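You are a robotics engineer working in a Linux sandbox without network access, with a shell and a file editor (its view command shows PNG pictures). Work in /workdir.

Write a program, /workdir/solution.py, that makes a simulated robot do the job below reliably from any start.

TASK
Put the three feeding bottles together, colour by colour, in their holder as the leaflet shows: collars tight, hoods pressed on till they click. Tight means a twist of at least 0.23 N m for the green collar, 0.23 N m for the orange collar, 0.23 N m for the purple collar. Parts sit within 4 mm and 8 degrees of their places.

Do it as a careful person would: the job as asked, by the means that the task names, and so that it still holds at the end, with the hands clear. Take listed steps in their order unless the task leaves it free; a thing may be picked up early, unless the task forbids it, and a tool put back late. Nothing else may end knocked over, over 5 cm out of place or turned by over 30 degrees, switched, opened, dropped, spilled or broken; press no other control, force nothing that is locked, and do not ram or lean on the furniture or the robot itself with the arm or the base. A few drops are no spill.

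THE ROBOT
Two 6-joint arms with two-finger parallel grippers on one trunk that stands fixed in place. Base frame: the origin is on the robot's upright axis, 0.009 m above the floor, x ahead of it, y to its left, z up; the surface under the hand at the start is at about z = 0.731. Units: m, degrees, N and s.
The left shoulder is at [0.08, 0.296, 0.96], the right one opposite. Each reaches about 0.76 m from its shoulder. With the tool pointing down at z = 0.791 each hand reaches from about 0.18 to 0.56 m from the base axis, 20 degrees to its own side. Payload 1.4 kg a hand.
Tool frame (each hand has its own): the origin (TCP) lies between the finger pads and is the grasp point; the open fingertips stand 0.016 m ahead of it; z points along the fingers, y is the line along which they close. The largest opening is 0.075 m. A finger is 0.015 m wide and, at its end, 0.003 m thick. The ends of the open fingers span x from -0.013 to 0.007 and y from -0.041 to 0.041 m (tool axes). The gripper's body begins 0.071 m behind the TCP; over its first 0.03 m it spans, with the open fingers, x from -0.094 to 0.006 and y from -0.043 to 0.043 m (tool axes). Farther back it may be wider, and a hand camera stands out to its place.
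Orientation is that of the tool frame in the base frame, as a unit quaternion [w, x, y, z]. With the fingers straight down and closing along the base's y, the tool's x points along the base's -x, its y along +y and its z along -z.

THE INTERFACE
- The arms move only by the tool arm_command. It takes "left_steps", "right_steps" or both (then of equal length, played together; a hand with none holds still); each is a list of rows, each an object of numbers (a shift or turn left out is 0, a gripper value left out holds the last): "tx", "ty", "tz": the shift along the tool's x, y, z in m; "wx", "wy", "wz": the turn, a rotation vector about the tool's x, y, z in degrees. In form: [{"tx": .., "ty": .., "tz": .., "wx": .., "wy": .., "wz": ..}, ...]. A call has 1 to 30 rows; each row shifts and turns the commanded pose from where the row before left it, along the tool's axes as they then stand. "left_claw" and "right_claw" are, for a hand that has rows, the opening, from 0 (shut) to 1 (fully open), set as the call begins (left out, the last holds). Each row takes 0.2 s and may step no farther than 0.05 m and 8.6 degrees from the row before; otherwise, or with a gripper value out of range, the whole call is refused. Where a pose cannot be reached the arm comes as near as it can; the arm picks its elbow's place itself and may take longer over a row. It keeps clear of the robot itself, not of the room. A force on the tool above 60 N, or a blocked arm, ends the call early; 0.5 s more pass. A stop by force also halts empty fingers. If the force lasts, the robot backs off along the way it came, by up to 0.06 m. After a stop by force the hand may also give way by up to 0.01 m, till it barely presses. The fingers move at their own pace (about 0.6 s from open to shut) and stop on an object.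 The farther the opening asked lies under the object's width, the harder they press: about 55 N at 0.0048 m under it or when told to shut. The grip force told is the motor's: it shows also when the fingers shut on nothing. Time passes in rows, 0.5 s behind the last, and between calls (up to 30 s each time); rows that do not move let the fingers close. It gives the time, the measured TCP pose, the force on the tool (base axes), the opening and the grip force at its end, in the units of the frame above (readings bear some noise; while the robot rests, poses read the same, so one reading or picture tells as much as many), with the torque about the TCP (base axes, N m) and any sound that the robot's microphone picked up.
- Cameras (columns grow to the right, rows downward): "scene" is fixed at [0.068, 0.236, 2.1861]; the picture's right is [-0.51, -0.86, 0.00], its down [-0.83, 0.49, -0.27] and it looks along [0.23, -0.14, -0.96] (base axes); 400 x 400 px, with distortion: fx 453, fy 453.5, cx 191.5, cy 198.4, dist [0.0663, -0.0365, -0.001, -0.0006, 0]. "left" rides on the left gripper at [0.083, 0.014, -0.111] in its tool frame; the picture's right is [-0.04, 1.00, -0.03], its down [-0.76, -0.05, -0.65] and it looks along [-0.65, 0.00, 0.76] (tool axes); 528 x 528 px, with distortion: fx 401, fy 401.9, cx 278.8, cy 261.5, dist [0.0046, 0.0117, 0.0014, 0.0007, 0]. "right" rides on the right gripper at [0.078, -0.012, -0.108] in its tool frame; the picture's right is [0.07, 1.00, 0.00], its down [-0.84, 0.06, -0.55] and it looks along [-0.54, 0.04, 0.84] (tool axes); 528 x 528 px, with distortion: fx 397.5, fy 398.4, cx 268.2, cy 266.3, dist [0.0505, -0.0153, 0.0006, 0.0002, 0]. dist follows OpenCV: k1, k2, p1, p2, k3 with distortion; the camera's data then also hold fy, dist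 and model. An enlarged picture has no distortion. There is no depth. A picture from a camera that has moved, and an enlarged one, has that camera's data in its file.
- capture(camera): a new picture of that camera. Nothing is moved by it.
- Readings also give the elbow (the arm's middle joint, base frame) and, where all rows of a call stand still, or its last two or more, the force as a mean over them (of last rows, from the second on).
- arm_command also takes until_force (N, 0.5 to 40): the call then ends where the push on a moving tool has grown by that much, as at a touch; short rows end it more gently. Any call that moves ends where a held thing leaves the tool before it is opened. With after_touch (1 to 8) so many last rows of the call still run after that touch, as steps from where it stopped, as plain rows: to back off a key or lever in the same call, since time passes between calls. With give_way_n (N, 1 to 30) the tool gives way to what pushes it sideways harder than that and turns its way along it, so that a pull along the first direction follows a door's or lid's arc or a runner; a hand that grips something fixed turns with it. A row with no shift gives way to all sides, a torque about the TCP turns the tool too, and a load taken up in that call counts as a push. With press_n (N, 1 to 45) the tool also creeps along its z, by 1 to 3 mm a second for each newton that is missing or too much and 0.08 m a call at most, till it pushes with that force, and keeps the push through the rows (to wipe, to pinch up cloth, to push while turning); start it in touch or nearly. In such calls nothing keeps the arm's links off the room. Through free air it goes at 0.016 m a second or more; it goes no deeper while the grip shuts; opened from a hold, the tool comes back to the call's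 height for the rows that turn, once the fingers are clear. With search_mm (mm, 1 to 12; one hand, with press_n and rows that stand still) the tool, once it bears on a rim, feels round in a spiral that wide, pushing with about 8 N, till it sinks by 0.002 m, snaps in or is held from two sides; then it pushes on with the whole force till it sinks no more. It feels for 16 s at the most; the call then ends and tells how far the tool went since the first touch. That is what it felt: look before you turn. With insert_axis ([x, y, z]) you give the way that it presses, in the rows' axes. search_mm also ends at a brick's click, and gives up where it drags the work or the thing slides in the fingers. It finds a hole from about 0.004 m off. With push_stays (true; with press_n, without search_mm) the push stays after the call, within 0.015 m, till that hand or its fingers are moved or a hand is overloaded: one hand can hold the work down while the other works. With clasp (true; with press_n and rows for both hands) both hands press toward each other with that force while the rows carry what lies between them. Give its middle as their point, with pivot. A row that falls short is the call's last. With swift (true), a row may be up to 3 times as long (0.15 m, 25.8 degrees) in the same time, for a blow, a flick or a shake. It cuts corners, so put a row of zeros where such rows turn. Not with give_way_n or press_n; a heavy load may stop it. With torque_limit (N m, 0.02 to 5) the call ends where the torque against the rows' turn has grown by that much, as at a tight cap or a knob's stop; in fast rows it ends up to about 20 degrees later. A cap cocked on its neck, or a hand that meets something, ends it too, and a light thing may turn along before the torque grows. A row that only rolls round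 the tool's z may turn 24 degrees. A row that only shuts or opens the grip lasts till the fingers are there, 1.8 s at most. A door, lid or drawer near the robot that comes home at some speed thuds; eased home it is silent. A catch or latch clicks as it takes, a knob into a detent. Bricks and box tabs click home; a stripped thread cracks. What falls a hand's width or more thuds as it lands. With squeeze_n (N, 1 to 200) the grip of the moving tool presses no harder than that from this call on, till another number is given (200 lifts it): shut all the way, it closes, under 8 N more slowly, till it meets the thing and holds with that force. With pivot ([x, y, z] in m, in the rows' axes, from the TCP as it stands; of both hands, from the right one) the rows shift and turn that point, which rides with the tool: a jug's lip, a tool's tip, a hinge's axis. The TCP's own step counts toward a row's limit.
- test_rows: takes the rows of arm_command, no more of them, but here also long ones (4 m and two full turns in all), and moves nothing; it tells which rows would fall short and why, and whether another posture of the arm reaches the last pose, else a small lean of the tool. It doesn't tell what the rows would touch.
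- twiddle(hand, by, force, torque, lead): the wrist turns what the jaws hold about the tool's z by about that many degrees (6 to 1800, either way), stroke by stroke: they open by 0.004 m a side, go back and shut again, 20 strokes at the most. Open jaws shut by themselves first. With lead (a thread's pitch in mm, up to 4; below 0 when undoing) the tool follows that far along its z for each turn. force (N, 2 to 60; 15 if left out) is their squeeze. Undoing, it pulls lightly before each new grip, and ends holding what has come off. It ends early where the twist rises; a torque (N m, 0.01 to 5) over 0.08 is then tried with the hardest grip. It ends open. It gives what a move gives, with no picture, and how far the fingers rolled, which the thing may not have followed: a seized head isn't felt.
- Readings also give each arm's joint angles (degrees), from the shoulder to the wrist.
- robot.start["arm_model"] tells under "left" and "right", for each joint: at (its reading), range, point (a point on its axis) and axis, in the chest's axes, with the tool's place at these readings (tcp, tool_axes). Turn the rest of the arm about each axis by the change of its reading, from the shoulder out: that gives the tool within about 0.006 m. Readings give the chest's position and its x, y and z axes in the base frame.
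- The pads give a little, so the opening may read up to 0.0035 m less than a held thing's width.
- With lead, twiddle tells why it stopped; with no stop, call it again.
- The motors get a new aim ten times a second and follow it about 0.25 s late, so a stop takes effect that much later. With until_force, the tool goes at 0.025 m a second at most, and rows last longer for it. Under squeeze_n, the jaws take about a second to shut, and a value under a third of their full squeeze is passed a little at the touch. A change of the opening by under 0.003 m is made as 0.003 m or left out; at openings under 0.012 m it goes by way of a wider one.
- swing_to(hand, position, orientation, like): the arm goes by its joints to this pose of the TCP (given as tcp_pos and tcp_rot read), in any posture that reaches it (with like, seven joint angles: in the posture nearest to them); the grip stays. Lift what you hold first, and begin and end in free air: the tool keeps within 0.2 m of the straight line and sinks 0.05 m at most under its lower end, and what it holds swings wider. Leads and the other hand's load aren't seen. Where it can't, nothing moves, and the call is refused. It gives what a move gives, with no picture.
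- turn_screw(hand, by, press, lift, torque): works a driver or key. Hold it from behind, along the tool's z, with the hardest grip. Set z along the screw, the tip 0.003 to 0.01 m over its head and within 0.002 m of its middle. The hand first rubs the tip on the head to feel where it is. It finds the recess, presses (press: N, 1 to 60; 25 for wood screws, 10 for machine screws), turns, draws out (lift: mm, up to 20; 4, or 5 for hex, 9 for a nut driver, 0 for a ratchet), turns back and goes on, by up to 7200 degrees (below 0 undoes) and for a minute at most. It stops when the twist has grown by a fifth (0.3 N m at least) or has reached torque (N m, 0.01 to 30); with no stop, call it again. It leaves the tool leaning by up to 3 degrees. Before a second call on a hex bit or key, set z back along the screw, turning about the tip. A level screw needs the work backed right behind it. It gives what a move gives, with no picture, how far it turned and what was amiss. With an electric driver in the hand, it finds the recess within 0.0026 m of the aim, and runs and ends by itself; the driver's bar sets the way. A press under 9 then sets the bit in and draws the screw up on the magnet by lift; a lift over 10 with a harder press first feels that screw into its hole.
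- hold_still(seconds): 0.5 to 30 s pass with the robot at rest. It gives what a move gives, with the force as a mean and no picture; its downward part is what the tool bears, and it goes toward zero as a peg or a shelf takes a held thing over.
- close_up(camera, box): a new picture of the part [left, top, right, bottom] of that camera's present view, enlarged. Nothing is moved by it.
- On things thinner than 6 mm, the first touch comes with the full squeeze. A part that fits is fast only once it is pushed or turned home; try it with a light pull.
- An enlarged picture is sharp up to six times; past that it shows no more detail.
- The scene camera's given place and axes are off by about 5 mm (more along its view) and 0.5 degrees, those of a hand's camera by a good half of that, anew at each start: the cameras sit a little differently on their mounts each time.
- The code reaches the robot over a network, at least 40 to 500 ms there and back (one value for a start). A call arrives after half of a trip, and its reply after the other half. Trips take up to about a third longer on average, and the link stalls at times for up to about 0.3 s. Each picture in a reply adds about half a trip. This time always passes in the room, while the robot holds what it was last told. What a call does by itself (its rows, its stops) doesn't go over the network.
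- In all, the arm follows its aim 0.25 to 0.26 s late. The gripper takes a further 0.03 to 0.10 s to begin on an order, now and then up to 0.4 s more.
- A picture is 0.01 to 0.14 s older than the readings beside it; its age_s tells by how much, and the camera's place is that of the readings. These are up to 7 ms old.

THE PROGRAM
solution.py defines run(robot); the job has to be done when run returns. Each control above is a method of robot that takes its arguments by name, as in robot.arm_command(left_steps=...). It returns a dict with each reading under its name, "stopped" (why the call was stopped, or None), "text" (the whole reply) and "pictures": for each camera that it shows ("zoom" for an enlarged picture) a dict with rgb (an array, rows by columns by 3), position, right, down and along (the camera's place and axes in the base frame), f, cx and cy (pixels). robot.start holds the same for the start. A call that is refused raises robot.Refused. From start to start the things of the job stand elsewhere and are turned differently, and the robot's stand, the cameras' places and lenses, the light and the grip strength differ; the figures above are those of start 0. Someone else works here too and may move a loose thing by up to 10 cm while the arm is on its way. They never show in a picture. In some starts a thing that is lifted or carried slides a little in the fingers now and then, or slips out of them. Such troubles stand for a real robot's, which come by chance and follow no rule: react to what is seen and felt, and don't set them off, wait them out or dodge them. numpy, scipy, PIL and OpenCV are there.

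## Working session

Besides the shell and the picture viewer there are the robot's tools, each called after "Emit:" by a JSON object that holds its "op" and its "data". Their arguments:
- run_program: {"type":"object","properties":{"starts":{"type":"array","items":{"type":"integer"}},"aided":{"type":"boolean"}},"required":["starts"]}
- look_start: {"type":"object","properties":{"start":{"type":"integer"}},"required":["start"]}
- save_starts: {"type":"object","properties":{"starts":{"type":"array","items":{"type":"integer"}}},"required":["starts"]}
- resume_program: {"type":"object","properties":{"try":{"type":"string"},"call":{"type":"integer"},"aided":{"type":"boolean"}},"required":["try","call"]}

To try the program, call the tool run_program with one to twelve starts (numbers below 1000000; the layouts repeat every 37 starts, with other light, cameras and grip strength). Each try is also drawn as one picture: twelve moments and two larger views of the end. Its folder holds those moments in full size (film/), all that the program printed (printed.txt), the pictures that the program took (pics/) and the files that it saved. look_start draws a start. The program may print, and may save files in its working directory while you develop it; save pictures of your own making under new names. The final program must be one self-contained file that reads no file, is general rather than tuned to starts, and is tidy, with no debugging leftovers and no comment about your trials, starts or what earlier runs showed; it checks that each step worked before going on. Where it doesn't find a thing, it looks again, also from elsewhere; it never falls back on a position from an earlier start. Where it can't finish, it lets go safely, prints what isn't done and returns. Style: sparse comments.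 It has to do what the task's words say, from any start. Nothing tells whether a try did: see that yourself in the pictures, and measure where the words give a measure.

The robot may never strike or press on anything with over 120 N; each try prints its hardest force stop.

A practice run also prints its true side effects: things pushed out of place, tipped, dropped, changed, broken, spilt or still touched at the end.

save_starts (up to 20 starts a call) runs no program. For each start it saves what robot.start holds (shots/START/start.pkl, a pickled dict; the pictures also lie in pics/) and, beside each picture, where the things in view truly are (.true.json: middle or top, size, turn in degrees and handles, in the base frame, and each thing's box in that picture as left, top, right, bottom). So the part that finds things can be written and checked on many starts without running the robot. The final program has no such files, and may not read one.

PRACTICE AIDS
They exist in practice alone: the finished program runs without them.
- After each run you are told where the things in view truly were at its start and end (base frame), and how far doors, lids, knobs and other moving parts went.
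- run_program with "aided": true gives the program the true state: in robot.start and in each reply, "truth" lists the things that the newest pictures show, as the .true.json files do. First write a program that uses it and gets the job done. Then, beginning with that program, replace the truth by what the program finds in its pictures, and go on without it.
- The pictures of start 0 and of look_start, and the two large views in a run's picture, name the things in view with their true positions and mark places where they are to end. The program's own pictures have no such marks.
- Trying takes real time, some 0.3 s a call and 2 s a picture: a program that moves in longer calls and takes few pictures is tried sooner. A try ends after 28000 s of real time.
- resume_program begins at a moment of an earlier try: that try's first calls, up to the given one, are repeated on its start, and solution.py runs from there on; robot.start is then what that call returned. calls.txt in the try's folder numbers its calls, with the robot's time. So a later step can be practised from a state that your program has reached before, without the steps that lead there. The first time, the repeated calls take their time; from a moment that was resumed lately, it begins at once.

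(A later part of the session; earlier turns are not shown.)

```bash
cd /workdir; cat src/d_arm.py src/e_look.py
```

```text
# ---------------------------------------------------------------- moving an arm

OPEN = 0.075
PAD = np.array([0.0, 0.0, 0.008])
STIFFNESS = np.array([80.0, 80, 80, 10, 10, 10])
SHAKE = np.array([0.7, 0.75, -1.2, 1.1, -1.1, -1.1]) * DEG
FADE = np.linspace(2.7, 1.4, 9)


class Arm:
    """Drives one arm along joint paths and keeps track of where it is aimed."""

    def __init__(self, robot, name):
        self.robot, self.name, self.side = robot, name, 1 if name == "left" else -1
        start = robot.start
        points = start["arm_model"][name]["point"]
        self.base = np.r_[points[0][:2], points[1][2]] + start["chest position"]
        self.note(start)
        self.cal = Calibration(self.base, inv(self.tcp(self.read)) @ camera_pose(start["pictures"][name]))
        self.aim, self.sent = self.read, self.tcp(self.read)
        self.droop, self.play = np.array([0, 0.1, 0.1, 0.1, 0, 0]) * DEG, np.zeros(6)
        self.load = None

    def tcp(self, q):
        return chain(self.base, q)[0]

    def note(self, reply):
        w, x, y, z = reply[self.name + "_tcp_rot"]
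        self.read = inverse(self.base, pose(reply[self.name + "_tcp_pos"], Rotation.from_quat([x, y, z, w]).as_matrix()))
        self.opening = reply[self.name + "_gripper_width"]
        self.force, self.moment = np.array(reply[self.name + "_force"]), np.array(reply[self.name + "_moment"])
        self.reply = reply
        return reply

    @property
    def tool(self):
        return self.cal.tool(self.read + self.play)

    def aim_for(self, T, force=np.zeros(3), at=np.zeros(3), twist=0.0):
        """The joint aim at which the soft arm truly has the pose T while it exerts a force and a twist."""
        q = self.cal.joints(T) - self.play
        wrench = np.r_[force, np.cross(at - T[:3, 3], force) + UP * twist]
        return q - self.droop + jacobian(self.base, q + self.cal.offsets(q)).T @ wrench / STIFFNESS

    def pressing(self, T, force):
        """The aim for pressing down with the pads at T: as hard as asked, or as the soft joints allow."""
        at = T[:3, 3]
        lever = (at - chain(self.base, self.cal.joints(T))[1][3]) * [1, 1, 0]
        way = unit(lever) * np.clip(3 * (np.linalg.norm(lever) - 0.04), 0, 0.14) - UP
        give = np.linalg.norm((self.tcp(self.aim_for(T, force * way, at)) - self.tcp(self.aim_for(T)))[:3, 3])
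        return self.aim_for(T, force * way * min(1, 0.21 / give), apply(T, PAD))

    def ramp(self, q, rows):
        return [self.aim + (q - self.aim) * (i + 1) / rows for i in range(rows)]

    def rows(self, path):
        """Rows for a path, rounded as the robot takes them, and the pose that they end in."""
        T, steps = self.sent, []
        for q in path:
            D = inv(T) @ self.tcp(q)
            steps.append(np.r_[D[:3, 3].round(4), (rotvec(D[:3, :3]) / DEG).round(2)])
            T = T @ pose(steps[-1][:3], rot(steps[-1][3:] * DEG))
        long = (np.linalg.norm(np.reshape(steps, (-1, 2, 3)), axis=2) > [0.049, 8.5]).any()
        rows = [dict(zip(("tx", "ty", "tz", "wx", "wy", "wz"), map(float, s))) for s in steps]
        return {self.name + "_steps": rows}, {"swift": True} if long else {}, T

    def allowed(self, path):
        picks = np.unique(np.linspace(0, len(path) - 1, 30).round().astype(int))
        return "fall short" not in self.robot.test_rows(**self.rows([path[i] for i in picks])[0])["text"]

    def follow(self, path, opening=None, **options):
        if opening is not None:
            options[self.name + "_claw"] = float(np.clip(opening / OPEN, 0, 1))
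        for i in range(0, len(path), 30):
            rows, pace, end = self.rows(path[i:i + 30])
            reply = self.note(self.robot.arm_command(**rows, **pace, **options))
            self.aim, self.sent = path[i:i + 30][-1], end
            if reply["stopped"] or "out of reach" in reply["text"]:
                self.anchor()
                if self.load and "left the tool" in reply["text"]:
                    raise Trouble(f"the {self.load.thing} slipped out of the {self.name} hand")
                raise Trouble(f"the {self.name} arm was stopped ({reply['stopped'] or 'out of reach'})")
        return reply

    def anchor(self):
        """Makes the aim known again by setting it to where the arm is."""
        self.aim, self.sent = self.read, self.tcp(self.read)
        x, y, z, w = Rotation.from_matrix(self.sent[:3, :3]).as_quat()
        try:
            self.note(self.robot.swing_to(hand=self.name, position=self.sent[:3, 3].tolist(), orientation=[w, x, y, z]))
        except self.robot.Refused:
            pass

    def eased(self, a, b, pace=1.0):
        """A joint path from a to b that starts and ends gently."""
        twist = jacobian(self.base, (a + b) / 2) @ (b - a)
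        need = max(np.linalg.norm(twist[:3]) / 0.03, np.linalg.norm(twist[3:]) / (5.3 * DEG), np.abs(b - a).max() / (8 * DEG))
        n = int(need / pace) + 2
        return [a + (b - a) * (1 - np.cos(np.pi * i / n)) / 2 for i in range(1, n + 1)]

    def travel(self, path, **options):
        self.play = self.play * np.exp(-(np.linalg.norm(path[-1] - self.aim) / (60 * DEG)) ** 2)
        self.follow(path, **options)

    def shaken(self, path):
        """Wiggles each joint along the path and fades out at its end, so that friction doesn't hold it aside."""
        size = SHAKE + np.eye(6)[1] * abs(gravity_torque(self.base, path[-1])[1]) * 0.09 * DEG
        sizes = np.r_[[2.5] * len(path), FADE, 0]
        return [q + size * k * (-1) ** i for i, (q, k) in enumerate(zip(path + path[-1:] * 10, sizes))]

    def glide(self, T, step=0.004, **options):
        """Goes straight and exactly to the true pose T."""
        A = self.cal.tool(self.aim + self.droop + self.play)
        way, w = T[:3, 3] - A[:3, 3], rotvec(T[:3, :3] @ A[:3, :3].T)
        n = min(int(max(np.linalg.norm(way) / step, np.linalg.norm(w) / (2 * DEG))) + 1, 20)
        self.follow(self.shaken([self.aim_for(pose(A[:3, 3] + way * i / n, rot(w * i / n) @ A[:3, :3]))
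                                 for i in range(1, n + 1)]), **options)

    def settle(self, T, tolerance=0.0012, tries=6):
        """Comes to rest at T in free air, and learns how far the joints droop."""
        for i in range(tries):
            if np.linalg.norm((self.tool[:3, 3] - T[:3, 3]) * [1, 1, 0.5]) < tolerance * (0.85 + 0.15 * i):
                break
            self.glide(T)
            self.droop = np.clip(0.7 * self.droop + 0.3 * (self.read - self.aim), -0.4 * DEG, 0.5 * DEG)
            log('settle', (self.tool[:3, 3] - T[:3, 3]) * 1000, (self.read - self.aim) / DEG)  #DEV

    def jaws(self, opening, squeeze=200):
        self.follow([self.aim] * 2, opening, squeeze_n=squeeze)


# ---------------------------------------------------------------- keeping clear

FINGER_BALLS = np.array([(4, 13, 3), (-4, 13, 3), (4, 0, 6), (-15, 0, 6), (2, -18, 11), (-15, -18, 11),
                         (-33, -18, 11), (0, -36, 17), (-25, -36, 17), (-50, -36, 15), (-3, -55, 23),
                         (-30, -55, 23), (-58, -55, 23), (-85, -58, 22)]) / 1000
BODY_BALLS = np.array([(x, y, -85, 21) for x in (-10, -44, -78) for y in (-32, 0, 32)]
                      + [(-44, 0, -120, 36), (-44, 0, -166, 45), (15, 0, -118, 12), (38, 0, -118, 14),
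                         (60, 0, -118, 16), (88, 0, -115, 28)]) / 1000


def hand_balls(opening):
    x, z, thick = FINGER_BALLS.T
    return np.vstack([np.c_[x, side * (opening + thick) / 2, z, thick / 2] for side in (1, -1)] + [BODY_BALLS])


def arm_balls(base, q):
    """Balls round the forearm and wrist for one or many postures."""
    yaw, upper, fore, wrist = np.moveaxis(np.cumsum((q - ZERO)[..., :4] * [0, 1, 1, 1], -1) + q[..., :1] * [1, 0, 0, 0], -1, 0)

    def link(x, z, pitch):
        r = x * np.cos(pitch) + z * np.sin(pitch)
        return np.stack([r * np.cos(yaw), r * np.sin(yaw), z * np.cos(pitch) - x * np.sin(pitch), 0 * r], -1)

    elbow = np.r_[base, 0.045] + link(LINKS[1, 0], 0, 0 * yaw) + link(0, LINKS[2, 2], upper)
    reach = link(LINKS[3, 0], LINKS[3, 2], fore)
    return np.stack([elbow + reach * k / 4 for k in range(5)] + [elbow + reach + link(0.06, -0.074, wrist)], -2)


def box_gap(X, low, high):
    d = np.maximum(low - X, X - high)
    return np.linalg.norm(np.maximum(d, 0), axis=-1) + np.minimum(d.max(-1), 0)


def gaps(world, balls, ignore=()):
    """How far each ball (x, y, z, radius) is from the things, the leaflet and the beam under the shoulders."""
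    X, s, floor = balls[..., :3], world.scale, world.height(TRAY)
    gap = box_gap(X, [-0.2, -0.52, 0.83], [0.15, 0.52, 0.9])
    for t in world.things:
        if t not in ignore:
            x = apply(inv(t.T), X)
            rz = np.stack([np.hypot(x[..., 0], x[..., 1]), x[..., 2]], -1)
            gap = np.minimum(gap, box_gap(rz, [-1, 0], [t.shape.radius * s, t.shape.height * s]))
    if world.bench is not None:
        ahead, aside, up = np.moveaxis(apply(inv(world.bench), X), -1, 0)
        gap = np.minimum(gap, np.max([(0.13 + 0.5 * up - ahead) * 0.9, np.abs(aside) - 0.25, up - 0.28], 0))
    rim = np.where(balls[..., 3] > 0.006, 0.012, -0.008)
    return np.minimum(gap, X[..., 2] - floor - rim) - balls[..., 3]


# ---------------------------------------------------------------- looking and getting about

class Load:
    """A thing in a hand, and its pose T in the tool frame."""

    def __init__(self, thing, T):
        self.thing, self.T = thing, T


class Cell:
    """The two arms in their surroundings."""

    def __init__(self, robot):
        self.robot, self.world = robot, World()
        self.arms = self.left, self.right = Arm(robot, "left"), Arm(robot, "right")
        self.parts = {kind: [Thing(kind, "cream" if kind == "nipple" else c) for c in COLOURS] for kind in SHAPES}
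        self.stacks = [[ring] for ring in self.parts["ring"]]

    def other(self, arm):
        return self.right if arm is self.left else self.left

    def balls(self, arm, T, opening, load=None):
        own = hand_balls(opening)
        if load:
            shape, s = load.thing.shape, self.world.scale
            rim = [(shape.radius * np.cos(a), shape.radius * np.sin(a), z) for a in np.arange(8) * np.pi / 4
                   for z in (0, shape.height / 2)] + [(0, 0, 0)]
            own = np.vstack([own, np.c_[apply(load.T, np.array(rim) * s), np.full(len(rim), 0.002)]])
        X = own[:, :3] @ np.swapaxes(T[..., :3, :3], -1, -2) + T[..., None, :3, 3]
        hand = np.concatenate([X, np.broadcast_to(own[:, 3:], X.shape[:-1] + (1,))], -1)
        return np.concatenate([hand, arm_balls(arm.base, inverse(arm.base, T))], -2)

    def clearance(self, arm, T, opening=OPEN, ignore=(), load=None):
        return gaps(self.world, self.balls(arm, T, opening, load), ignore).min(-1)

    def routes(self, arm, goal):
        """Joint paths to a posture, the direct one first, then over higher and nearer ways."""
        def lifted(q, up, back):
            for share in (1, 0.7, 0.4, 0.2):
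                T = arm.tcp(q)
                T[:3, 3] += share * (UP * up - back * np.r_[np.cos(q[0]), np.sin(q[0]), 0])
                via = inverse(arm.base, T)
                if slack(via) > -12 * DEG:
                    return np.clip(via, LOW, HIGH)
            return q

        yield arm.eased(arm.aim, goal)
        for up, back in ((0.04, 0), (0.08, 0.01), (0.12, 0.03), (0.1, 0.1), (0.18, 0.08), (0.24, 0.14)):
            stops = [arm.aim, lifted(arm.aim, up, back), lifted(goal, up, back), goal]
            yield [q for a, b in zip(stops, stops[1:]) for q in arm.eased(a, b)]

    def go(self, arm, T, opening=None, ignore=()):
        """Takes the tool through free air to the true pose T."""
        rated = []
        for path in self.routes(arm, arm.cal.joints(T) - arm.droop):
            poses = np.array([arm.cal.tool(q) for q in path])
            gap = self.clearance(arm, poses, max(opening or 0, arm.opening), ignore, arm.load)
            ends = [gap[i] - 0.003 + 0.15 * np.linalg.norm(poses[:, :2, 3] - poses[i, :2, 3], axis=1) for i in (0, -1)]
            spare = (gap - np.minimum(np.minimum(*ends), 0.03)).min()
            if spare >= 0 and arm.allowed(path):
                return arm.travel(path, opening=opening)
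            if spare < 0 < gap[2:].min(initial=1):
                rated.append((spare, path))
        for _, path in sorted(rated, key=lambda r: -r[0]):
            if arm.allowed(path):
                log('tight route', _)  #DEV
                return arm.travel(path, opening=opening)
        raise Trouble(f"no free way for the {arm.name} arm")

    def park(self, arm):
        heading = arm.side * 35 * DEG
        T = pose(arm.base + rot(UP * heading) @ [0.24, 0, 0.06], attitude(heading, 10 * DEG))
        if np.linalg.norm(arm.tool[:3, 3] - T[:3, 3]) > 0.05:
            self.go(arm, T)

    def snap(self, arm):
        view = View(self.world, arm.cal, self.robot.capture(camera=arm.name)["pictures"][arm.name], arm.opening,
                    arm.load)
        if arm.opening > 0.07 and len(arm.cal.tips) < 12:
            arm.cal.note_fingertips(*view.picture.fingertips(arm.cal.given_mount, arm.opening))
        return view

    def look(self, arm, reach=10):
        view = self.snap(arm)
        self.world.register(view, reach)
        if self.world.surveyed:
            del self.world.views[self.world.surveyed:-24]
        arm.read, arm.play = view.read, view.play.x
        show(view)  #DEV
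        return view

    def viewpoint(self, arm, point, distance, turn=0, tilt=15, roll=0):
        """A tool pose whose camera shows the point, as near to the wished distance and attitude as can be."""
        bearing = np.arctan2(*(point - arm.base)[1::-1])
        wishes = np.array([(d, a, b, c) for d in (1, 0.85, 0.7, 1.25) for a in range(-90, 91, 15)
                           for b in range(-15, 51, 5) for c in {roll, roll / 2, 0}])
        mount = arm.cal.mount
        sight = mount[:3, :3] @ unit(np.array([0, -0.3, 1]))
        T = np.array([pose(point, attitude(bearing + a * DEG, b * DEG, c * DEG))
                      @ pose(-mount[:3, 3] - sight * d * distance) for d, a, b, c in wishes])
        low = (self.balls(arm, T, OPEN) @ [0, 0, 1, -1]).min(-1) - self.world.height(TRAY)
        ok = (slack(arm.cal.joints(T)) > 2 * DEG) & (self.clearance(arm, T, load=arm.load) > 0.035)
        ok &= low > (0.15 if self.world.bench is not None else np.where(np.hypot(T[:, 0, 3], T[:, 1, 3]) > 0.5, 0.31, 0.2))
        if not ok.any():
            raise Trouble(f"the {arm.name} camera can't be brought to look there")
        cost = (((wishes - [1, turn, tilt, roll]) / [0.15, 30, 15, 40]) ** 2).sum(1)
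        return T[np.argmin(np.where(ok, cost, np.inf))]

    def visit(self, arm, *wish, **more):
        try:
            self.go(arm, self.viewpoint(arm, *wish, **more), None if arm.load else OPEN)
        except Trouble as trouble:
            log('visit', trouble)  #DEV
            return False
        return True

    def lost(self, things):
        return [t for t in things if t not in self.world.things]

    def sightings(self, view, things):
        found = []
        for thing in {str(t): t for t in things}.values():
            level = HOLDER if thing.kind == "ring" else TRAY
            found += [(thing, view, match, level) for match in self.world.sweep(view, thing, level)]
        return found

    def adopt(self, sightings, things):
        """Enters the likeliest sighting of each lost thing into the map."""
        world = self.world
        spots = [view.standing(t.shape, apply(match.T, t.shape.middle), level)[:3, 3] for t, view, match, level in sightings]
        support = [match.quality + 0.04 * min(3, sum(str(t) == str(like) and flat(p, spot) < 0.02 and m.quality > 0.58
                                                     for (t, _, m, _), p in zip(sightings, spots)))
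                   for (like, _, match, _), spot in zip(sightings, spots)]
        used = []
        for i in np.argsort(support)[::-1]:
            like, view, match, level = sightings[i]
            thing = next((t for t in self.lost(things) if str(t) == str(like)), None)
            apart = all(flat(t.p, spots[i]) > 0.8 * (t.shape.radius + like.shape.radius) for t in world.things)
            if thing and apart and support[i] > 0.73 and not view.explains(like, match):
                world.put(thing, pose(spots[i]), level, 1.0)
                view.matches[thing] = match
                used.append(i)
                log('adopt', thing, thing.p, match.quality, support[i])  #DEV
        sightings[:] = [s for i, s in enumerate(sightings) if i not in used]
        world.adjust(3, 5)
        return bool(used)

    def scan(self, arm, things):
        """Looks over the arm's side of the table till each of the things has been seen from two places."""
        world, views, sightings = self.world, [], []
        for bearing, far, turn in ((0, 0.3, 0), (-40, 0.38, 0), (-5, 0.45, 0), (-10, 0.2, 0), (-45, 0.55, 0),
                                   (30, 0.27, 0), (-40, 0.22, 0), (15, 0.5, 0), (5, 0.22, 60), (-20, 0.6, 0),
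                                   (0, 0.42, 45), (-30, 0.45, -45), (25, 0.42, -45), (-25, 0.3, 45), (40, 0.45, 0)):
            point = np.r_[(arm.base + rot(UP * bearing * arm.side * DEG) @ [far, 0, 0])[:2], world.height(TRAY)]
            unsure = [t for t in things if sum(t in v.matches for v in views) < 2]
            if not self.lost(things):
                if not unsure:
                    return
                point, turn = unsure[0].middle, 30 * (len(views) % 3 - 1)
            if not self.visit(arm, point, 0.45 if self.lost(things) else 0.35, turn, 0):
                continue
            views.append(self.look(arm, 16 if any(v.matches for v in world.views if v.cal is arm.cal) else 40))
            for thing in world.things:
                if sum((thing in v.missed) - (thing in v.matches) for v in world.views) >= 0:
                    log('doubt', thing)  #DEV
                    world.forget(thing)
            sightings += self.sightings(views[-1], self.lost(things))
            if self.adopt(sightings, things):
                for view in views:
                    world.register(view, 16)
        if self.lost(things):
            raise Trouble("not found: " + ", ".join(map(str, self.lost(things))))

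    def calibrate(self, arm, things):
        """Looks at known things in very different postures, which brings out the arm's errors."""
        wishes = ((0.3, 45, 20, 0), (0.28, -45, 25, 0), (0.26, 0, 5, -60), (0.28, 0, 10, 60), (0.25, 0, 40, 0))
        for wish, group in zip(wishes, [things] * 3 + [self.parts["ring"]] * 2):
            if self.visit(arm, np.mean([t.middle for t in group], 0), *wish):
                self.look(arm, 16)
        for view in [v for v in self.world.views if v.cal is arm.cal]:
            self.world.register(view)

    def survey(self):
        world, parts = self.world, self.parts
        for arm in self.arms:
            arm.anchor()
        for arm, things in ((self.left, parts["bottle"] + parts["nipple"]), (self.right, parts["collar"] + parts["hood"])):
            self.park(self.other(arm))
            self.scan(arm, parts["ring"] + things)
            centre = parts["ring"][1].p
            world.bench = pose(centre, rot(UP * 0.7 * np.arctan2(centre[1], centre[0])))
            self.calibrate(arm, things)
        left, right = (np.median([t.p for t in parts[kind]], 0) for kind in ("nipple", "collar"))
        world.bench = pose(parts["ring"][1].p, rot(UP * np.arctan2(right[0] - left[0], left[1] - right[1])))
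        self.aisle = (left + right) / 2
        world.surveyed = len(world.views)



    def sight(self, arm, things):
        """Whether one of the things is seen in its place, from here or else from farther off."""
        if any(t in self.world.views[-1].matches for t in things):
            return True
        back = arm.tool
        seen = self.visit(arm, things[0].middle, 0.26) and set(things) & set(self.look(arm).matches)
        if seen:
            self.go(arm, back)
        return bool(seen)

    def examine(self, arm, thing, T, riders):
        """Checks a sighting from close by and enters the thing into the map if it holds."""
        world, shape, sights = self.world, thing.shape, []
        for turn, tilt in ((-40, 10), (40, 10), (0, 35), (0, -5)):
            if len(sights) == 2 or not self.visit(arm, apply(T, shape.middle), 0.26, turn, tilt):
                continue
            view = self.look(arm)
            others = [(rider, view.seen(pose(UP * rise) @ T)) for rider, rise in riders] + view.others()
            match = view.picture.find(shape, thing.colour, view.seen(T), 50, others, 0.1)
            match = view.picture.fit(shape, thing.colour, match.T, others, 0.1)
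            log('examine', thing, match.quality, match.shown, view.placed(match.T)[:3, 3], view.placed(match.T)[:3, 2])  #DEV
            if match.quality > 0.55 and match.shown > 0.25:
                sights.append((view, match))
                T = view.placed(match.T)
            elif match.shown > 0.6 and match.quality < 0.35 and not sights:
                break
        if len(sights) < 2:
            return False
        axis = unit(sum(v.placed(m.T)[:3, 2] * m.shown for v, m in sights))
        R = np.eye(3) if axis[2] > np.cos(4 * DEG) else rot(swing(T[:3, 2], axis)) @ T[:3, :3]
        world.put(thing, pose(T[:3, 3], R), None, 0.02)
        for view, match in sights:
            view.matches[thing] = match
        world.adjust(3, 5)
        log('examined', thing, thing.p, R[:, 2], [m.miss for _, m in sights], (thing.p[2] - world.height(TRAY)) * 1000)  #DEV
        if max(m.miss for _, m in sights) > 2:
            world.forget(thing)
            return False
        level = min((TRAY, TABLE, HOLDER), key=lambda z: abs(world.height(z) - thing.p[2]))
        if R[2, 2] == 1 and abs(world.height(level) - thing.p[2]) < 0.003:
            thing.level = level
        return True

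    def hunt(self, thing, riders=()):
        """Searches for a thing that has been moved or has fallen, outward from where it last was."""
        world, last = self.world, np.r_[thing.middle[:2], self.world.height(TRAY) + 0.03]
        lying = rot([0, (113 if thing.kind == "nipple" else 90) * DEG, 0])
        fallen = [rot(UP * a * DEG) @ lying for a in range(0, 360, 30)] + [rot([0, np.pi, 0])]
        around = [last + rot(UP * a * DEG) @ [far, 0, 0] for far, step in ((0.12, 90), (0.28, 45)) for a in range(0, 360, step)]
        for point, distance, turn, tilt in ([(last, 0.36, 0, 0), (last, 0.36, 50, -10), (last, 0.36, -50, -10)]
                                            + [(p, 0.4, 0, -5) for p in around]):
            arm = min((a for a in self.arms if not a.load), key=lambda a: abs(flat(point, a.base) - 0.35))
            self.park(self.other(arm))
            if not self.visit(arm, point, distance, turn, tilt):
                continue
            view = self.look(arm)
            level = HOLDER if any(thing in stack for stack in self.stacks) else TRAY
            for attitudes in ([np.eye(3)], fallen)[:1 if level == HOLDER else 2]:
                matches = world.sweep(view, thing, level, attitudes, riders)
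                log('hunt', thing, len(attitudes), [(round(m.quality, 2), view.placed(m.T)[:3, 3]) for m in matches]); brief(thing.kind)  #DEV
                for match in sorted(matches, key=lambda m: -m.quality)[:2]:
                    if self.examine(arm, thing, view.placed(match.T), riders):
                        return
        raise Trouble(f"the {thing} can't be found")
```

```bash
cd /workdir; cat src/b_vision.py dev/hooks.py
```

```text
# ---------------------------------------------------------------- outlines in pictures

class Shape:
    """A solid of revolution at nominal size; its profile (radius, height in mm) runs up the outside."""

    def __init__(self, profile, painted=None, creases=()):
        self.p = p = np.array(profile, float) / 1000
        self.radius, self.height = p.max(0)
        self.middle = UP * self.height / 2
        self.solid = cv2.fillPoly(np.zeros((600, 200), np.uint8), [np.int32(np.round(p * 5000 + [0, 10]))], 1)
        self.d = d = unit(np.diff(p, axis=0))
        self.n = n = d[:, ::-1] * [1, -1]
        faces = np.arange(len(d))
        self.paint = np.isin(faces, faces if painted is None else painted)
        self.painted = UP * (p[:-1, 1] + p[1:, 1])[self.paint].mean() / 2
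        self.crease = np.isin(faces, creases)
        self.convex = (n * np.roll(d, 1, 0)).sum(1) > 0.01
        counts = np.maximum(1, np.linalg.norm(np.diff(p, axis=0), axis=1) / 0.002).astype(int)
        self.along = np.concatenate([i + (np.arange(m) + 0.5) / m for i, m in enumerate(counts)])
        self.around = np.array([(i, a) for i in faces[1:]
                                for a in np.linspace(0, 2 * np.pi, int(p[i, 0] * 3000), endpoint=False)])

    def depth(self, R):
        """How far the lowest point lies under the middle in the attitude R."""
        return (self.p[:, 0] * np.hypot(*R[:2, 2]) - (self.p[:, 1] - self.height / 2) * R[2, 2]).max()

    def inside(self, X):
        return self.solid[np.clip(X[..., 2] * 5000 + 10.5, 0, 599).astype(int),
                          np.clip(np.hypot(X[..., 0], X[..., 1]) * 5000 + 0.5, 0, 199).astype(int)] > 0

    def blocks(self, X, D):
        return self.inside(X + np.arange(0.001, 0.08, 0.001)[:, None, None] * D).any(0)

    @staticmethod
    def spun(rz, angle):
        return np.c_[rz[:, 0] * np.cos(angle), rz[:, 0] * np.sin(angle), rz[:, 1]]

    def points(self, at, angle):
        return self.spun(np.array([np.interp(at, np.arange(len(self.p)), v) for v in self.p.T]).T, angle)

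    def outline(self, eye):
        """Visible edge points, their outward normals across the view, and which of them bound the colour."""
        rho, n = np.hypot(*eye[:2]), self.n
        k = n[:, 1] * (eye[2] - self.p[:-1, 1]) - n[:, 0] * self.p[:-1, 0]
        flank = np.repeat(self.along[(np.abs(k) < n[:, 0] * rho)[self.along.astype(int)]], 2)
        f = flank.astype(int)
        fa = np.arccos(-k[f] / n[f, 0] / rho) * (-1) ** np.arange(len(f))
        i, a = self.around[:, 0].astype(int), self.around[:, 1]
        below, above = (n[j, 0] * rho * np.cos(a) + k[j] > 0 for j in (i - 1, i))
        rim = (below != above) & self.convex[i]
        border = (below & above) * (1 * self.paint[i - 1] - self.paint[i])
        keep = rim | (border != 0) | (below & above & self.crease[i])
        paint = np.r_[self.paint[f], (rim & self.paint[i - below] | (border != 0))[keep]]
        i, border = i[keep], np.r_[0 * f, border[keep]]
        at, a = np.r_[flank, i], np.r_[fa, a[keep]] + np.arctan2(eye[1], eye[0])
        X = self.points(at, a)
        N = self.spun(np.r_[n[f], unit(n[i - 1] + n[i])], a)
        D = unit(eye - X)
        M = unit(np.cross(D, np.r_[self.spun(self.d[f], a[:len(f)]), np.cross(UP, X[len(f):])]))
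        M *= np.sign(np.where(border, M[:, 2] * border, (M * N).sum(1)))[:, None]
        shown = ~self.blocks(X + 0.0005 * N, D)
        paint &= (border != 0) | ~self.blocks(X + 0.0012 * M, -D)
        self.last = np.c_[at, a][shown]  #DEV
        return X[shown], M[shown], paint[shown]

    def skin(self, eye):
        """Points spread over the visible coloured surface, and the area that each shows."""
        at = self.along[self.paint[self.along.astype(int)]]
        at, a = np.repeat(at, 12), np.arange(12 * len(at)) * 0.53
        X, N = self.points(at, a), self.spun(self.n[at.astype(int)], a)
        area = (unit(eye - X) * N).sum(1) * np.hypot(X[:, 0], X[:, 1])
        shown = (area > 0) & ~self.blocks(X + 0.0005 * N, unit(eye - X))
        return X[shown], area[shown]


SHAPES = {
    "ring": Shape([(28, 0), (32, 0), (32, 22), (30.5, 22), (25.5, 19), (25.5, 0), (28, 0)], creases=(2, 4)),
    "bottle": Shape([(0, 0), (23.2, 0), (25, 1.8), (25, 54), (25, 71.9), (25, 73.7), (19.1, 84.2), (19.1, 100),
                     (15.9, 100), (15.9, 85), (0, 85)], painted=(3,), creases=(8,)),
    "nipple": Shape([(0, 0), (13, 0), (13, 4), (18.5, 4), (18.5, 6), (12.8, 6), (12.8, 17), (12.2, 21), (10.5, 24.4),
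                     (7.9, 26.8), (5, 27.8), (5.6, 35), (4.8, 39.8), (0, 41.4)]),
    "collar": Shape([(22, 0), (24.2, 0), (24.2, 14.4), (21.5, 14.4), (21.5, 20), (13.3, 20), (13.3, 15), (20, 15),
                     (20, 0), (22, 0)], creases=(4, 5, 8)),
    "hood": Shape([(0, 0), (24.05, 0), (24.05, 37.7), (23.7, 39.8), (22.8, 41.6), (20.5, 43.1), (10, 44.7), (0, 45.3)]),
}
KEYS = {"green": (-1, 0.95, 0.05), "orange": (0.9, -0.45, -0.45), "purple": (0.3, -1.25, 0.95),
        "cream": (0.9, 0.4, -1.3), None: (0.33, 0.33, 0.33)}
FINGER = np.array([(0.007, 0, 0.016), (0.007, 0.003, 0.016), (-0.007, 0, 0.016), (-0.007, 0.003, 0.016),
                   (0.008, 0, -0.06), (0.008, 0.025, -0.055), (-0.095, 0, -0.05), (-0.095, 0.025, -0.055)])
FINGERTIP = np.array([0.007, 0.0012, 0.0145])


def keyed(rgb, colour):
    """How strongly pixels show a colour, whatever their brightness."""
    return np.log(rgb + 12) @ np.float32(KEYS[colour])


def colour_cast(rgb):
    """The tint of the whitest tenth of a picture."""
    px = np.float32(rgb[:400:3, ::3]).reshape(-1, 3)
    px = px[px.max(1) < 250]
    white = px[px.min(1) >= np.percentile(px.min(1), 90)].mean(0) / [0.95, 1, 0.99]
    return np.clip(white / white.mean(), 0.85, 1.15)


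def camera_pose(pic):
    return pose(pic["position"], rot(rotvec(np.array([pic["right"], pic["down"], pic["along"]]).T)))


class Match:
    """A shape fitted to a picture: pose T in the camera frame, edge points X and their planes of sight N."""

    def __init__(self, T, X=(), N=(), w=(), quality=0.0, shown=0.0):
        self.T, self.X, self.N, self.w, self.quality, self.shown = T, X, N, w, quality, shown


class Picture:
    """A hand camera's picture. Poses here are in its frame, with lengths divided by the set's scale."""

    def __init__(self, pic, mount, opening, cast):
        self.img = np.float32(pic["rgb"] / cast)
        self.size = np.array(self.img.shape[1::-1])
        self.f = np.array([pic["f"], pic.get("fy", pic["f"])])
        self.c = np.array([pic["cx"], pic["cy"]])
        self.dist = np.array(pic.get("dist", np.zeros(5)), float)
        self.slopes, self.warp = {}, np.eye(3)
        self.free = np.ones(self.img.shape[:2], np.uint8)
        body = [(x, y, z) for x in (0.004, -0.09) for y in (-0.06, 0.06) for z in (-0.058, -0.1)]
        for part in (body, FINGER + [0, opening / 2, 0], (FINGER + [0, opening / 2, 0]) * [1, -1, 1]):
            cv2.fillConvexPoly(self.free, cv2.convexHull(np.int32(self.project(apply(inv(mount), part)))), 0)
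        self.free = cv2.erode(self.free, np.ones((9, 9), np.uint8), borderValue=0)

    def squashed(self, direction, to):
        """The same picture, for fitting a thing that is squashed along a direction."""
        picture = copy.copy(self)
        picture.warp = np.eye(3) + (to - 1) * np.outer(direction, direction)
        return picture

    def project(self, x):
        x = x @ self.warp
        u, v = np.moveaxis(x[..., :2] / np.maximum(x[..., 2:], 1e-3), -1, 0)
        k1, k2, p1, p2, k3 = self.dist
        r = np.minimum(u * u + v * v, 1.3)
        g = 1 + r * (k1 + r * (k2 + r * k3)) + 2 * np.clip(p1 * v + p2 * u, -0.01, 0.01)
        return np.stack([u * g + p2 * r, v * g + p1 * r], -1) * self.f + self.c

    def rays(self, px):
        x = np.c_[(px - self.c) / self.f, np.ones(len(px))]
        for _ in range(4):
            x[:, :2] += (px - self.project(x)) / self.f / np.diag(self.warp)[:2]
        return unit(x)

    def at(self, image, px):
        u, v = np.clip(np.round(px), 0, self.size - 1).astype(int).T
        return image[v, u]

    def visible(self, shape, T, others=()):
        """The outline less what the fingers, the frame and other things hide, and the share that is left."""
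        X, M, paint = shape.outline(inv(T)[:3, 3])
        x, m = apply(T, X), M @ T[:3, :3].T
        ok = self.open_to(x, others)
        self.last = shape.last[ok]  #DEV
        return X[ok], x[ok], m[ok], paint[ok], ok.mean() if len(ok) else 0.0

    def open_to(self, x, others):
        ok = (x[:, 2] > 0.03) & (self.at(self.free, self.project(x)) > 0)
        d, far = unit(x), np.linalg.norm(x, axis=1)
        for shape, T in others:
            c, r = apply(T, shape.middle), np.hypot(shape.radius, shape.height / 2)
            near = ok & (np.linalg.norm(np.cross(d, c), axis=1) < r)
            if near.any():
                t = np.minimum(d[near] @ c + np.arange(-r, r, 0.002)[:, None], far[near] - 0.003)
                ok[near] = ~shape.inside(apply(inv(T), t[..., None] * d[near])).any(0)
        return ok

    def scores(self, shape, colour, T, reach, others=()):
        """How well the outline fits when shifted by up to reach steps of two pixels."""
        _, x, m, paint, shown = self.visible(shape, T, others)
        colour = colour if paint.sum() >= 12 else None
        if colour not in self.slopes:
            K = cv2.GaussianBlur(keyed(self.img, colour), (0, 0), 2.5 if colour else 1.5)
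            g = (np.dstack(np.gradient(K)[::-1]) * -6 * self.free[..., None])[::2, ::2]
            self.slopes[colour] = np.pad(g / (np.linalg.norm(g, axis=2, keepdims=True) + 0.1),
                                         ((80, 80), (80, 80), (0, 0)))
        x, m = (x[paint][::2], m[paint][::2]) if colour else (x[::2], m[::2])
        px = self.project(x)
        total = np.zeros((2 * reach + 1,) * 2, np.float32)
        for (u, v), n in zip(np.round(px / 2).astype(int) + 80, np.float32(unit(self.project(x + 1e-4 * m) - px))):
            across = self.slopes[colour][v - reach:v + reach + 1, u - reach:u + reach + 1] @ n
            total += (np.maximum(across, 0) if colour else 0.8 * np.abs(across)) ** 3
        return total / max(len(x), 20) * min(1, shown / 0.6)

    def shift(self, x, by):
        """The turn about the camera that shifts the point x in the picture."""
        return pose(R=rot(swing(unit(x), self.rays(self.project(x)[None] + by)[0])))

    def peaks(self, shape, colour, T, reach, others=(), count=1):
        S = self.scores(shape, colour, T, reach, others)
        for _ in range(count):
            _, score, _, where = cv2.minMaxLoc(S)
            cv2.circle(S, where, 8, 0, -1)
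            c = apply(T, shape.middle)
            yield score, pose(apply(self.shift(c, 2 * (np.array(where) - reach)), c) - c) @ T

    def edges(self, shape, colour, T, reach, others):
        """For each outline point, the best edge within reach pixels across it."""
        X, x, m, paint, shown = self.visible(shape, T, others)
        if len(X) < 12:
            return None
        px, tangent = self.project(x), unit(np.cross(m, x))
        t = unit(self.project(x + 1e-4 * tangent) - px)
        n = t[:, ::-1] * [-1, 1]
        k = np.arange(-reach - 4, reach + 4.1, 0.5)
        line = px[:, None] + k[:, None] * n[:, None]
        rgb = sum(cv2.remap(self.img, np.float32(line + j * t[:, None]), None, cv2.INTER_LINEAR,
                            borderMode=cv2.BORDER_REPLICATE) for j in (-1, 0, 1)) / 3
        G = 2 * np.linalg.norm(gaussian_filter1d(rgb, 1.5, axis=1, order=1), axis=2)
        W, own = G / (G + 5), None
        if colour and paint.sum() >= 12:
            K = uniform_filter1d(keyed(rgb, colour), 3, axis=1)
            inner, outer = np.roll(K, 4, 1), np.roll(K, -4, 1)
            own = max(np.median(K[paint].max(1)), 0.2)
            W[paint] *= (np.clip((inner - outer) / 0.2, 0, 1) * np.clip((inner / own - 0.3) / 0.25, 0, 1))[paint]
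        W *= (G >= np.roll(G, 1, 1)) & (G > np.roll(G, -1, 1)) & (np.abs(k) <= reach)
        i, j = np.arange(len(W)), np.argmax(W * np.exp(-0.5 * (k / reach) ** 2), 1).clip(1, len(k) - 2)
        a, b, c = G[i, j - 1], G[i, j], G[i, j + 1]
        found = k[j] + np.clip(0.25 * (c - a) / np.maximum(2 * b - a - c, 1e-3), -0.5, 0.5)
        N = unit(np.cross(self.rays(px + found[:, None] * n), tangent))
        return X, N, W[i, j], paint, own, shown

    def misses(self, match, T):
        """Pixel misses of a match's edges at the pose T, and their slopes by shift and turn."""
        x = match.X @ T[:3, :3].T
        per = self.f[0] / np.linalg.norm(x + T[:3, 3], axis=1)
        return (match.N * (x + T[:3, 3])).sum(1) * per, np.c_[match.N, np.cross(x, match.N)] * per[:, None]

    def fit(self, shape, colour, T, others=(), lean=0.01, reaches=(6, 4, 2.5, 2)):
        """Draws the pose onto the edges; lean is how far the given axis may be off."""
        axis = T[:3, 2]
        for reach in reaches:
            found = self.edges(shape, colour, T, reach, others)
            if found is None:
                return Match(T)
            X, N, strength, paint, own, shown = found
            match = Match(T, X, N, shown=shown)
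            match.idx = self.last  #DEV
            for _ in range(4):
                r, J = self.misses(match, T)
                match.w = strength ** 2 / (1 + (r / (0.3 * reach)) ** 2) ** 2
                H, g = normal_equations(J, r, match.w)
                H += np.diag([1e4] * 3 + [lean ** -2] * 3)
                H[3:, 3:] += 1e8 * np.outer(T[:3, 2], T[:3, 2])
                g[3:] += swing(axis, T[:3, 2]) / lean ** 2
                step = -np.linalg.solve(H, g)
                match.T = T = pose(T[:3, 3] + step[:3], rot(step[3:]) @ T[:3, :3])
        good = (np.abs(self.misses(match, T)[0]) < 1.2) & (strength > (0.15 if own else 0.25))
        match.quality = np.average(good, weights=1 + paint)
        if own:
            skin, area = shape.skin(inv(T)[:3, 3])
            area = area * self.open_to(apply(T, skin), others) + 1e-12
            match.quality *= np.average(keyed(self.at(self.img, self.project(apply(T, skin))), colour) > 0.35 * own,
                                        weights=area)
        else:
            match.quality **= 2
        match.good = good  #DEV
        return match

    def find(self, shape, colour, T, reach, others=(), lean=0.01):
        """The best match within reach pixels of a pose."""
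        guesses = [T] + [G for _, G in self.peaks(shape, colour, T, min(int(reach / 2), 78), others, 2)]
        return max((self.fit(shape, colour, G, others, lean) for G in guesses),
                   key=lambda m: m.quality * min(1, m.shown / 0.4))

    def fingertips(self, mount, opening):
        """The shift of the camera on its mount that the two fingertips show, and how surely."""
        dark = np.log(cv2.GaussianBlur(self.img, (0, 0), 0.7).max(2) + 15)
        rays, sure, half = [], [], opening / 2 + FINGERTIP[1]
        for side in (1, -1):
            corners = np.array([(0, 0, 0), (0, -1.2, 0), (0, 1.2, 0), (0, 4, -14), (-12, 3, -14), (-12, -1.2, 0)])
            px = self.project(apply(inv(mount), (FINGERTIP + [0, opening / 2, 0] + corners / 1000) * [1, side, 1]))
            hull = cv2.convexHull(np.int32((px - px[0] + [14.5, 9.5]) * 8))
            mask = cv2.resize(cv2.fillConvexPoly(np.ones((192, 232), np.float32), hull, 0), (29, 24),
                              interpolation=cv2.INTER_AREA)
            patch = cv2.getRectSubPix(dark, (89, 84), (px[0, 0], px[0, 1] + 2.5))
            S = cv2.matchTemplate(patch, cv2.GaussianBlur(mask, (0, 0), 1), cv2.TM_CCOEFF_NORMED)
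            _, score, _, where = cv2.minMaxLoc(cv2.resize(S, None, fx=5, fy=5, interpolation=cv2.INTER_CUBIC))
            rays.append(mount[:3, :3] @ self.rays(px[:1] - 30 + (np.array(where) - 2) / 5)[0])
            sure.append(score)
        far = np.linalg.lstsq(np.c_[rays[0], -rays[1]], [0, 2 * half, 0], rcond=None)[0]
        return FINGERTIP * [1, 0, 1] - mount[:3, 3] - far @ rays / 2, min(sure)


def normal_equations(J, r, w):
    """Of a weighted edge fit, allowing for a blur that swells or shrinks the whole outline a little."""
    mean, total = w @ J, w.sum() + 1 / 0.25 ** 2
    return J.T @ (J * w[:, None]) - np.outer(mean, mean) / total, J.T @ (w * r) - mean * (w @ r) / total



import pickle, time, io, os, traceback
np.set_printoptions(precision=3, suppress=True, linewidth=220)
_LOG = open('log.txt', 'w'); _R = None
def log(*a):
    print(f'[{_R.n} {_R.clock}]', *[round(float(x), 4) if isinstance(x, (float, np.floating)) else (np.round(x, 1) if isinstance(x, np.ndarray) and np.abs(x).max() > 5 else np.round(x, 2) if isinstance(x, np.ndarray) and (len(x) != 3 or np.abs(x).max() > 1) else x) for x in a], file=_LOG, flush=True)
class Rec:
    def __init__(s, robot):
        s.r, s.n, s.clock, s.calls, s.start, s.Refused = robot, 0, 0, [], robot.start, robot.Refused
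        s.truth = robot.start.get('truth'); s.n0 = 0
    def __getattr__(s, name):
        def call(**k):
            s.n += 1
            try: r = getattr(s.r, name)(**k)
            except s.Refused as e:
                log('REFUSED', name, e); s.calls.append((name, k, e.args)); raise
            s.clock = r.get('clock', s.clock); s.truth = r.get('truth') or s.truth
            s.calls.append((name, k, {**r, 'pictures': {c: {**p, 'rgb': None} for c, p in r['pictures'].items()}}))
            extra = [l for l in r['text'].split('\n') if l and not l.startswith(('left_', 'right_', 'chest', 'clock', 'taken', 'stops so far')) and 'joints allow' not in l and 'of its own' not in l]
            if (extra or r['stopped']) and (name != 'test_rows' or 'short' in r['text']): log('>>', name, r['stopped'], extra)
            return r
        return call
def show(view):
    view.n = _R.n
    log('view', ' '.join(f'{t.colour[0]}{t.kind[0]}:{m.quality:.2f}' + (f'/{m.miss:.1f}' if t in view.matches else f'!{m.shown:.1f}') for t, m in view.fits.items()), view.play.x / DEG)
def st(arm, tag, T=None):
    t = arm.tool
    log(tag, *(('err', (t[:3, 3] - T[:3, 3]) * 1000, np.round(rotvec(t[:3, :3] @ T[:3, :3].T) / DEG, 1)) if T is not None else ()), 'gap %.3f' % np.linalg.norm((arm.tcp(arm.aim) - arm.tcp(arm.read))[:3, 3]), 'F', arm.force, 'M', arm.moment, 'open', round(arm.opening * 1000, 1), arm.reply[arm.name + '_finger_force'])
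def brief(*names):
    out = []
    for x in _R.truth or []:
        if any(n in x['name'] for n in names): out.append(f"{x['name'].split()[-1]} {x['centre'][:2]} z{x['foot_top_z'][0]} yaw{x['yaw']} tilt{x['tilt']} ")
    if out: log('   T', *out)
_KEPT = []
def keep(cell, arm, thing, T):
    _KEPT.append((_R.n, thing.kind, thing.colour, T, arm.cal.mount, cell.world.scale, np.median(arm.cal.casts[:12], 0), arm.tool)); brief(thing.kind if thing.kind == 'nipple' else thing.colour + (' feed' if thing.kind == 'bottle' else ' ' + thing.kind))
def truths():
    out = []
    for x in _R.truth or []:
        n = x['name'].split(); c = np.array(x['centre'])
        if n[-1] == 'holder':
            a = np.radians(x['yaw']); out += [('ring', col, c + k * .078 * x['size'][0] / .232 * np.array([np.cos(a), np.sin(a), 0]), x) for k, col in zip((-1, 0, 1), COLOURS)]
        else: out.append((n[-1], n[0].replace('silicone', 'cream'), c, x))
    return out
def report(cell):
    w = cell.world; log('scale*232', w.scale * 232, [x['size'][0] for k, c, p, x in truths() if k == 'ring'][:1], 'tray z', w.height(TRAY), 'views', len(w.views), [len(v.matches) for v in w.views])
    for a in cell.arms:
        x = a.cal.error.x; log(a.name, 'off', x[:6] / DEG, 'base', x[6:9] * 1000, x[9:12] / DEG, 'sag', x[12:14] / DEG, 'mount', x[14:17] * 1000, x[17:] / DEG, 'tips', len(a.cal.tips), a.cal.error.prior[14:17] * 1000, np.std(a.cal.tips, 0) * 1000)
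    for t in w.things:
        ms = [v.matches[t] for v in w.views if t in v.matches]
        log(t, t.middle, len(ms), np.median([m.quality for m in ms] or [0]), np.median([m.miss for m in ms] or [0]))
class _P(pickle.Pickler):
    def persistent_id(s, o):
        if o is _R: return 'robot'
        if isinstance(o, type) and globals().get(o.__name__) is o and o.__module__ == __name__: return 'class ' + o.__name__
        if isinstance(o, Shape): return 'shape ' + [k for k, v in SHAPES.items() if v is o][0]
class _U(pickle.Unpickler):
    def persistent_load(s, i):
        return _R if i == 'robot' else globals()[i[6:]] if i[0] == 'c' else SHAPES[i[6:]]
def checkpoint(cell, tag):
    for v in cell.world.views[:-1]: v.picture.img = v.picture.free = None; v.picture.slopes = {}
    _P(open(f'ck_{_R.n}_{tag}.pkl', 'wb')).dump((cell, _R.n)); log('CHECKPOINT', tag)
def restore(path):
    cell, _R.n = _U(open(path, 'rb')).load(); _R.n0 = _R.n
    if 'Job' in globals(): cell.__class__ = Job
    for a in cell.arms:
        a.cal.__dict__.setdefault('casts', [])
        if not hasattr(a, 'sent'): a.note(_R.start); a.anchor(); a.droop = np.array([0, .1, .1, .1, 0, 0]) * DEG
    return cell
_run = run
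def run(robot):
    global _R
    _R = Rec(robot); t0 = time.process_time()
    try: (experiment if 'experiment' in globals() else _run)(_R)
    except Exception: log(traceback.format_exc()); print('CRASH')
    finally:
        log('cpu', time.process_time() - t0)
        pickle.dump(_KEPT, open('kept.pkl', 'wb'))
        pickle.dump((robot.start, _R.n0, _R.calls), open('calls.pkl', 'wb'))
```

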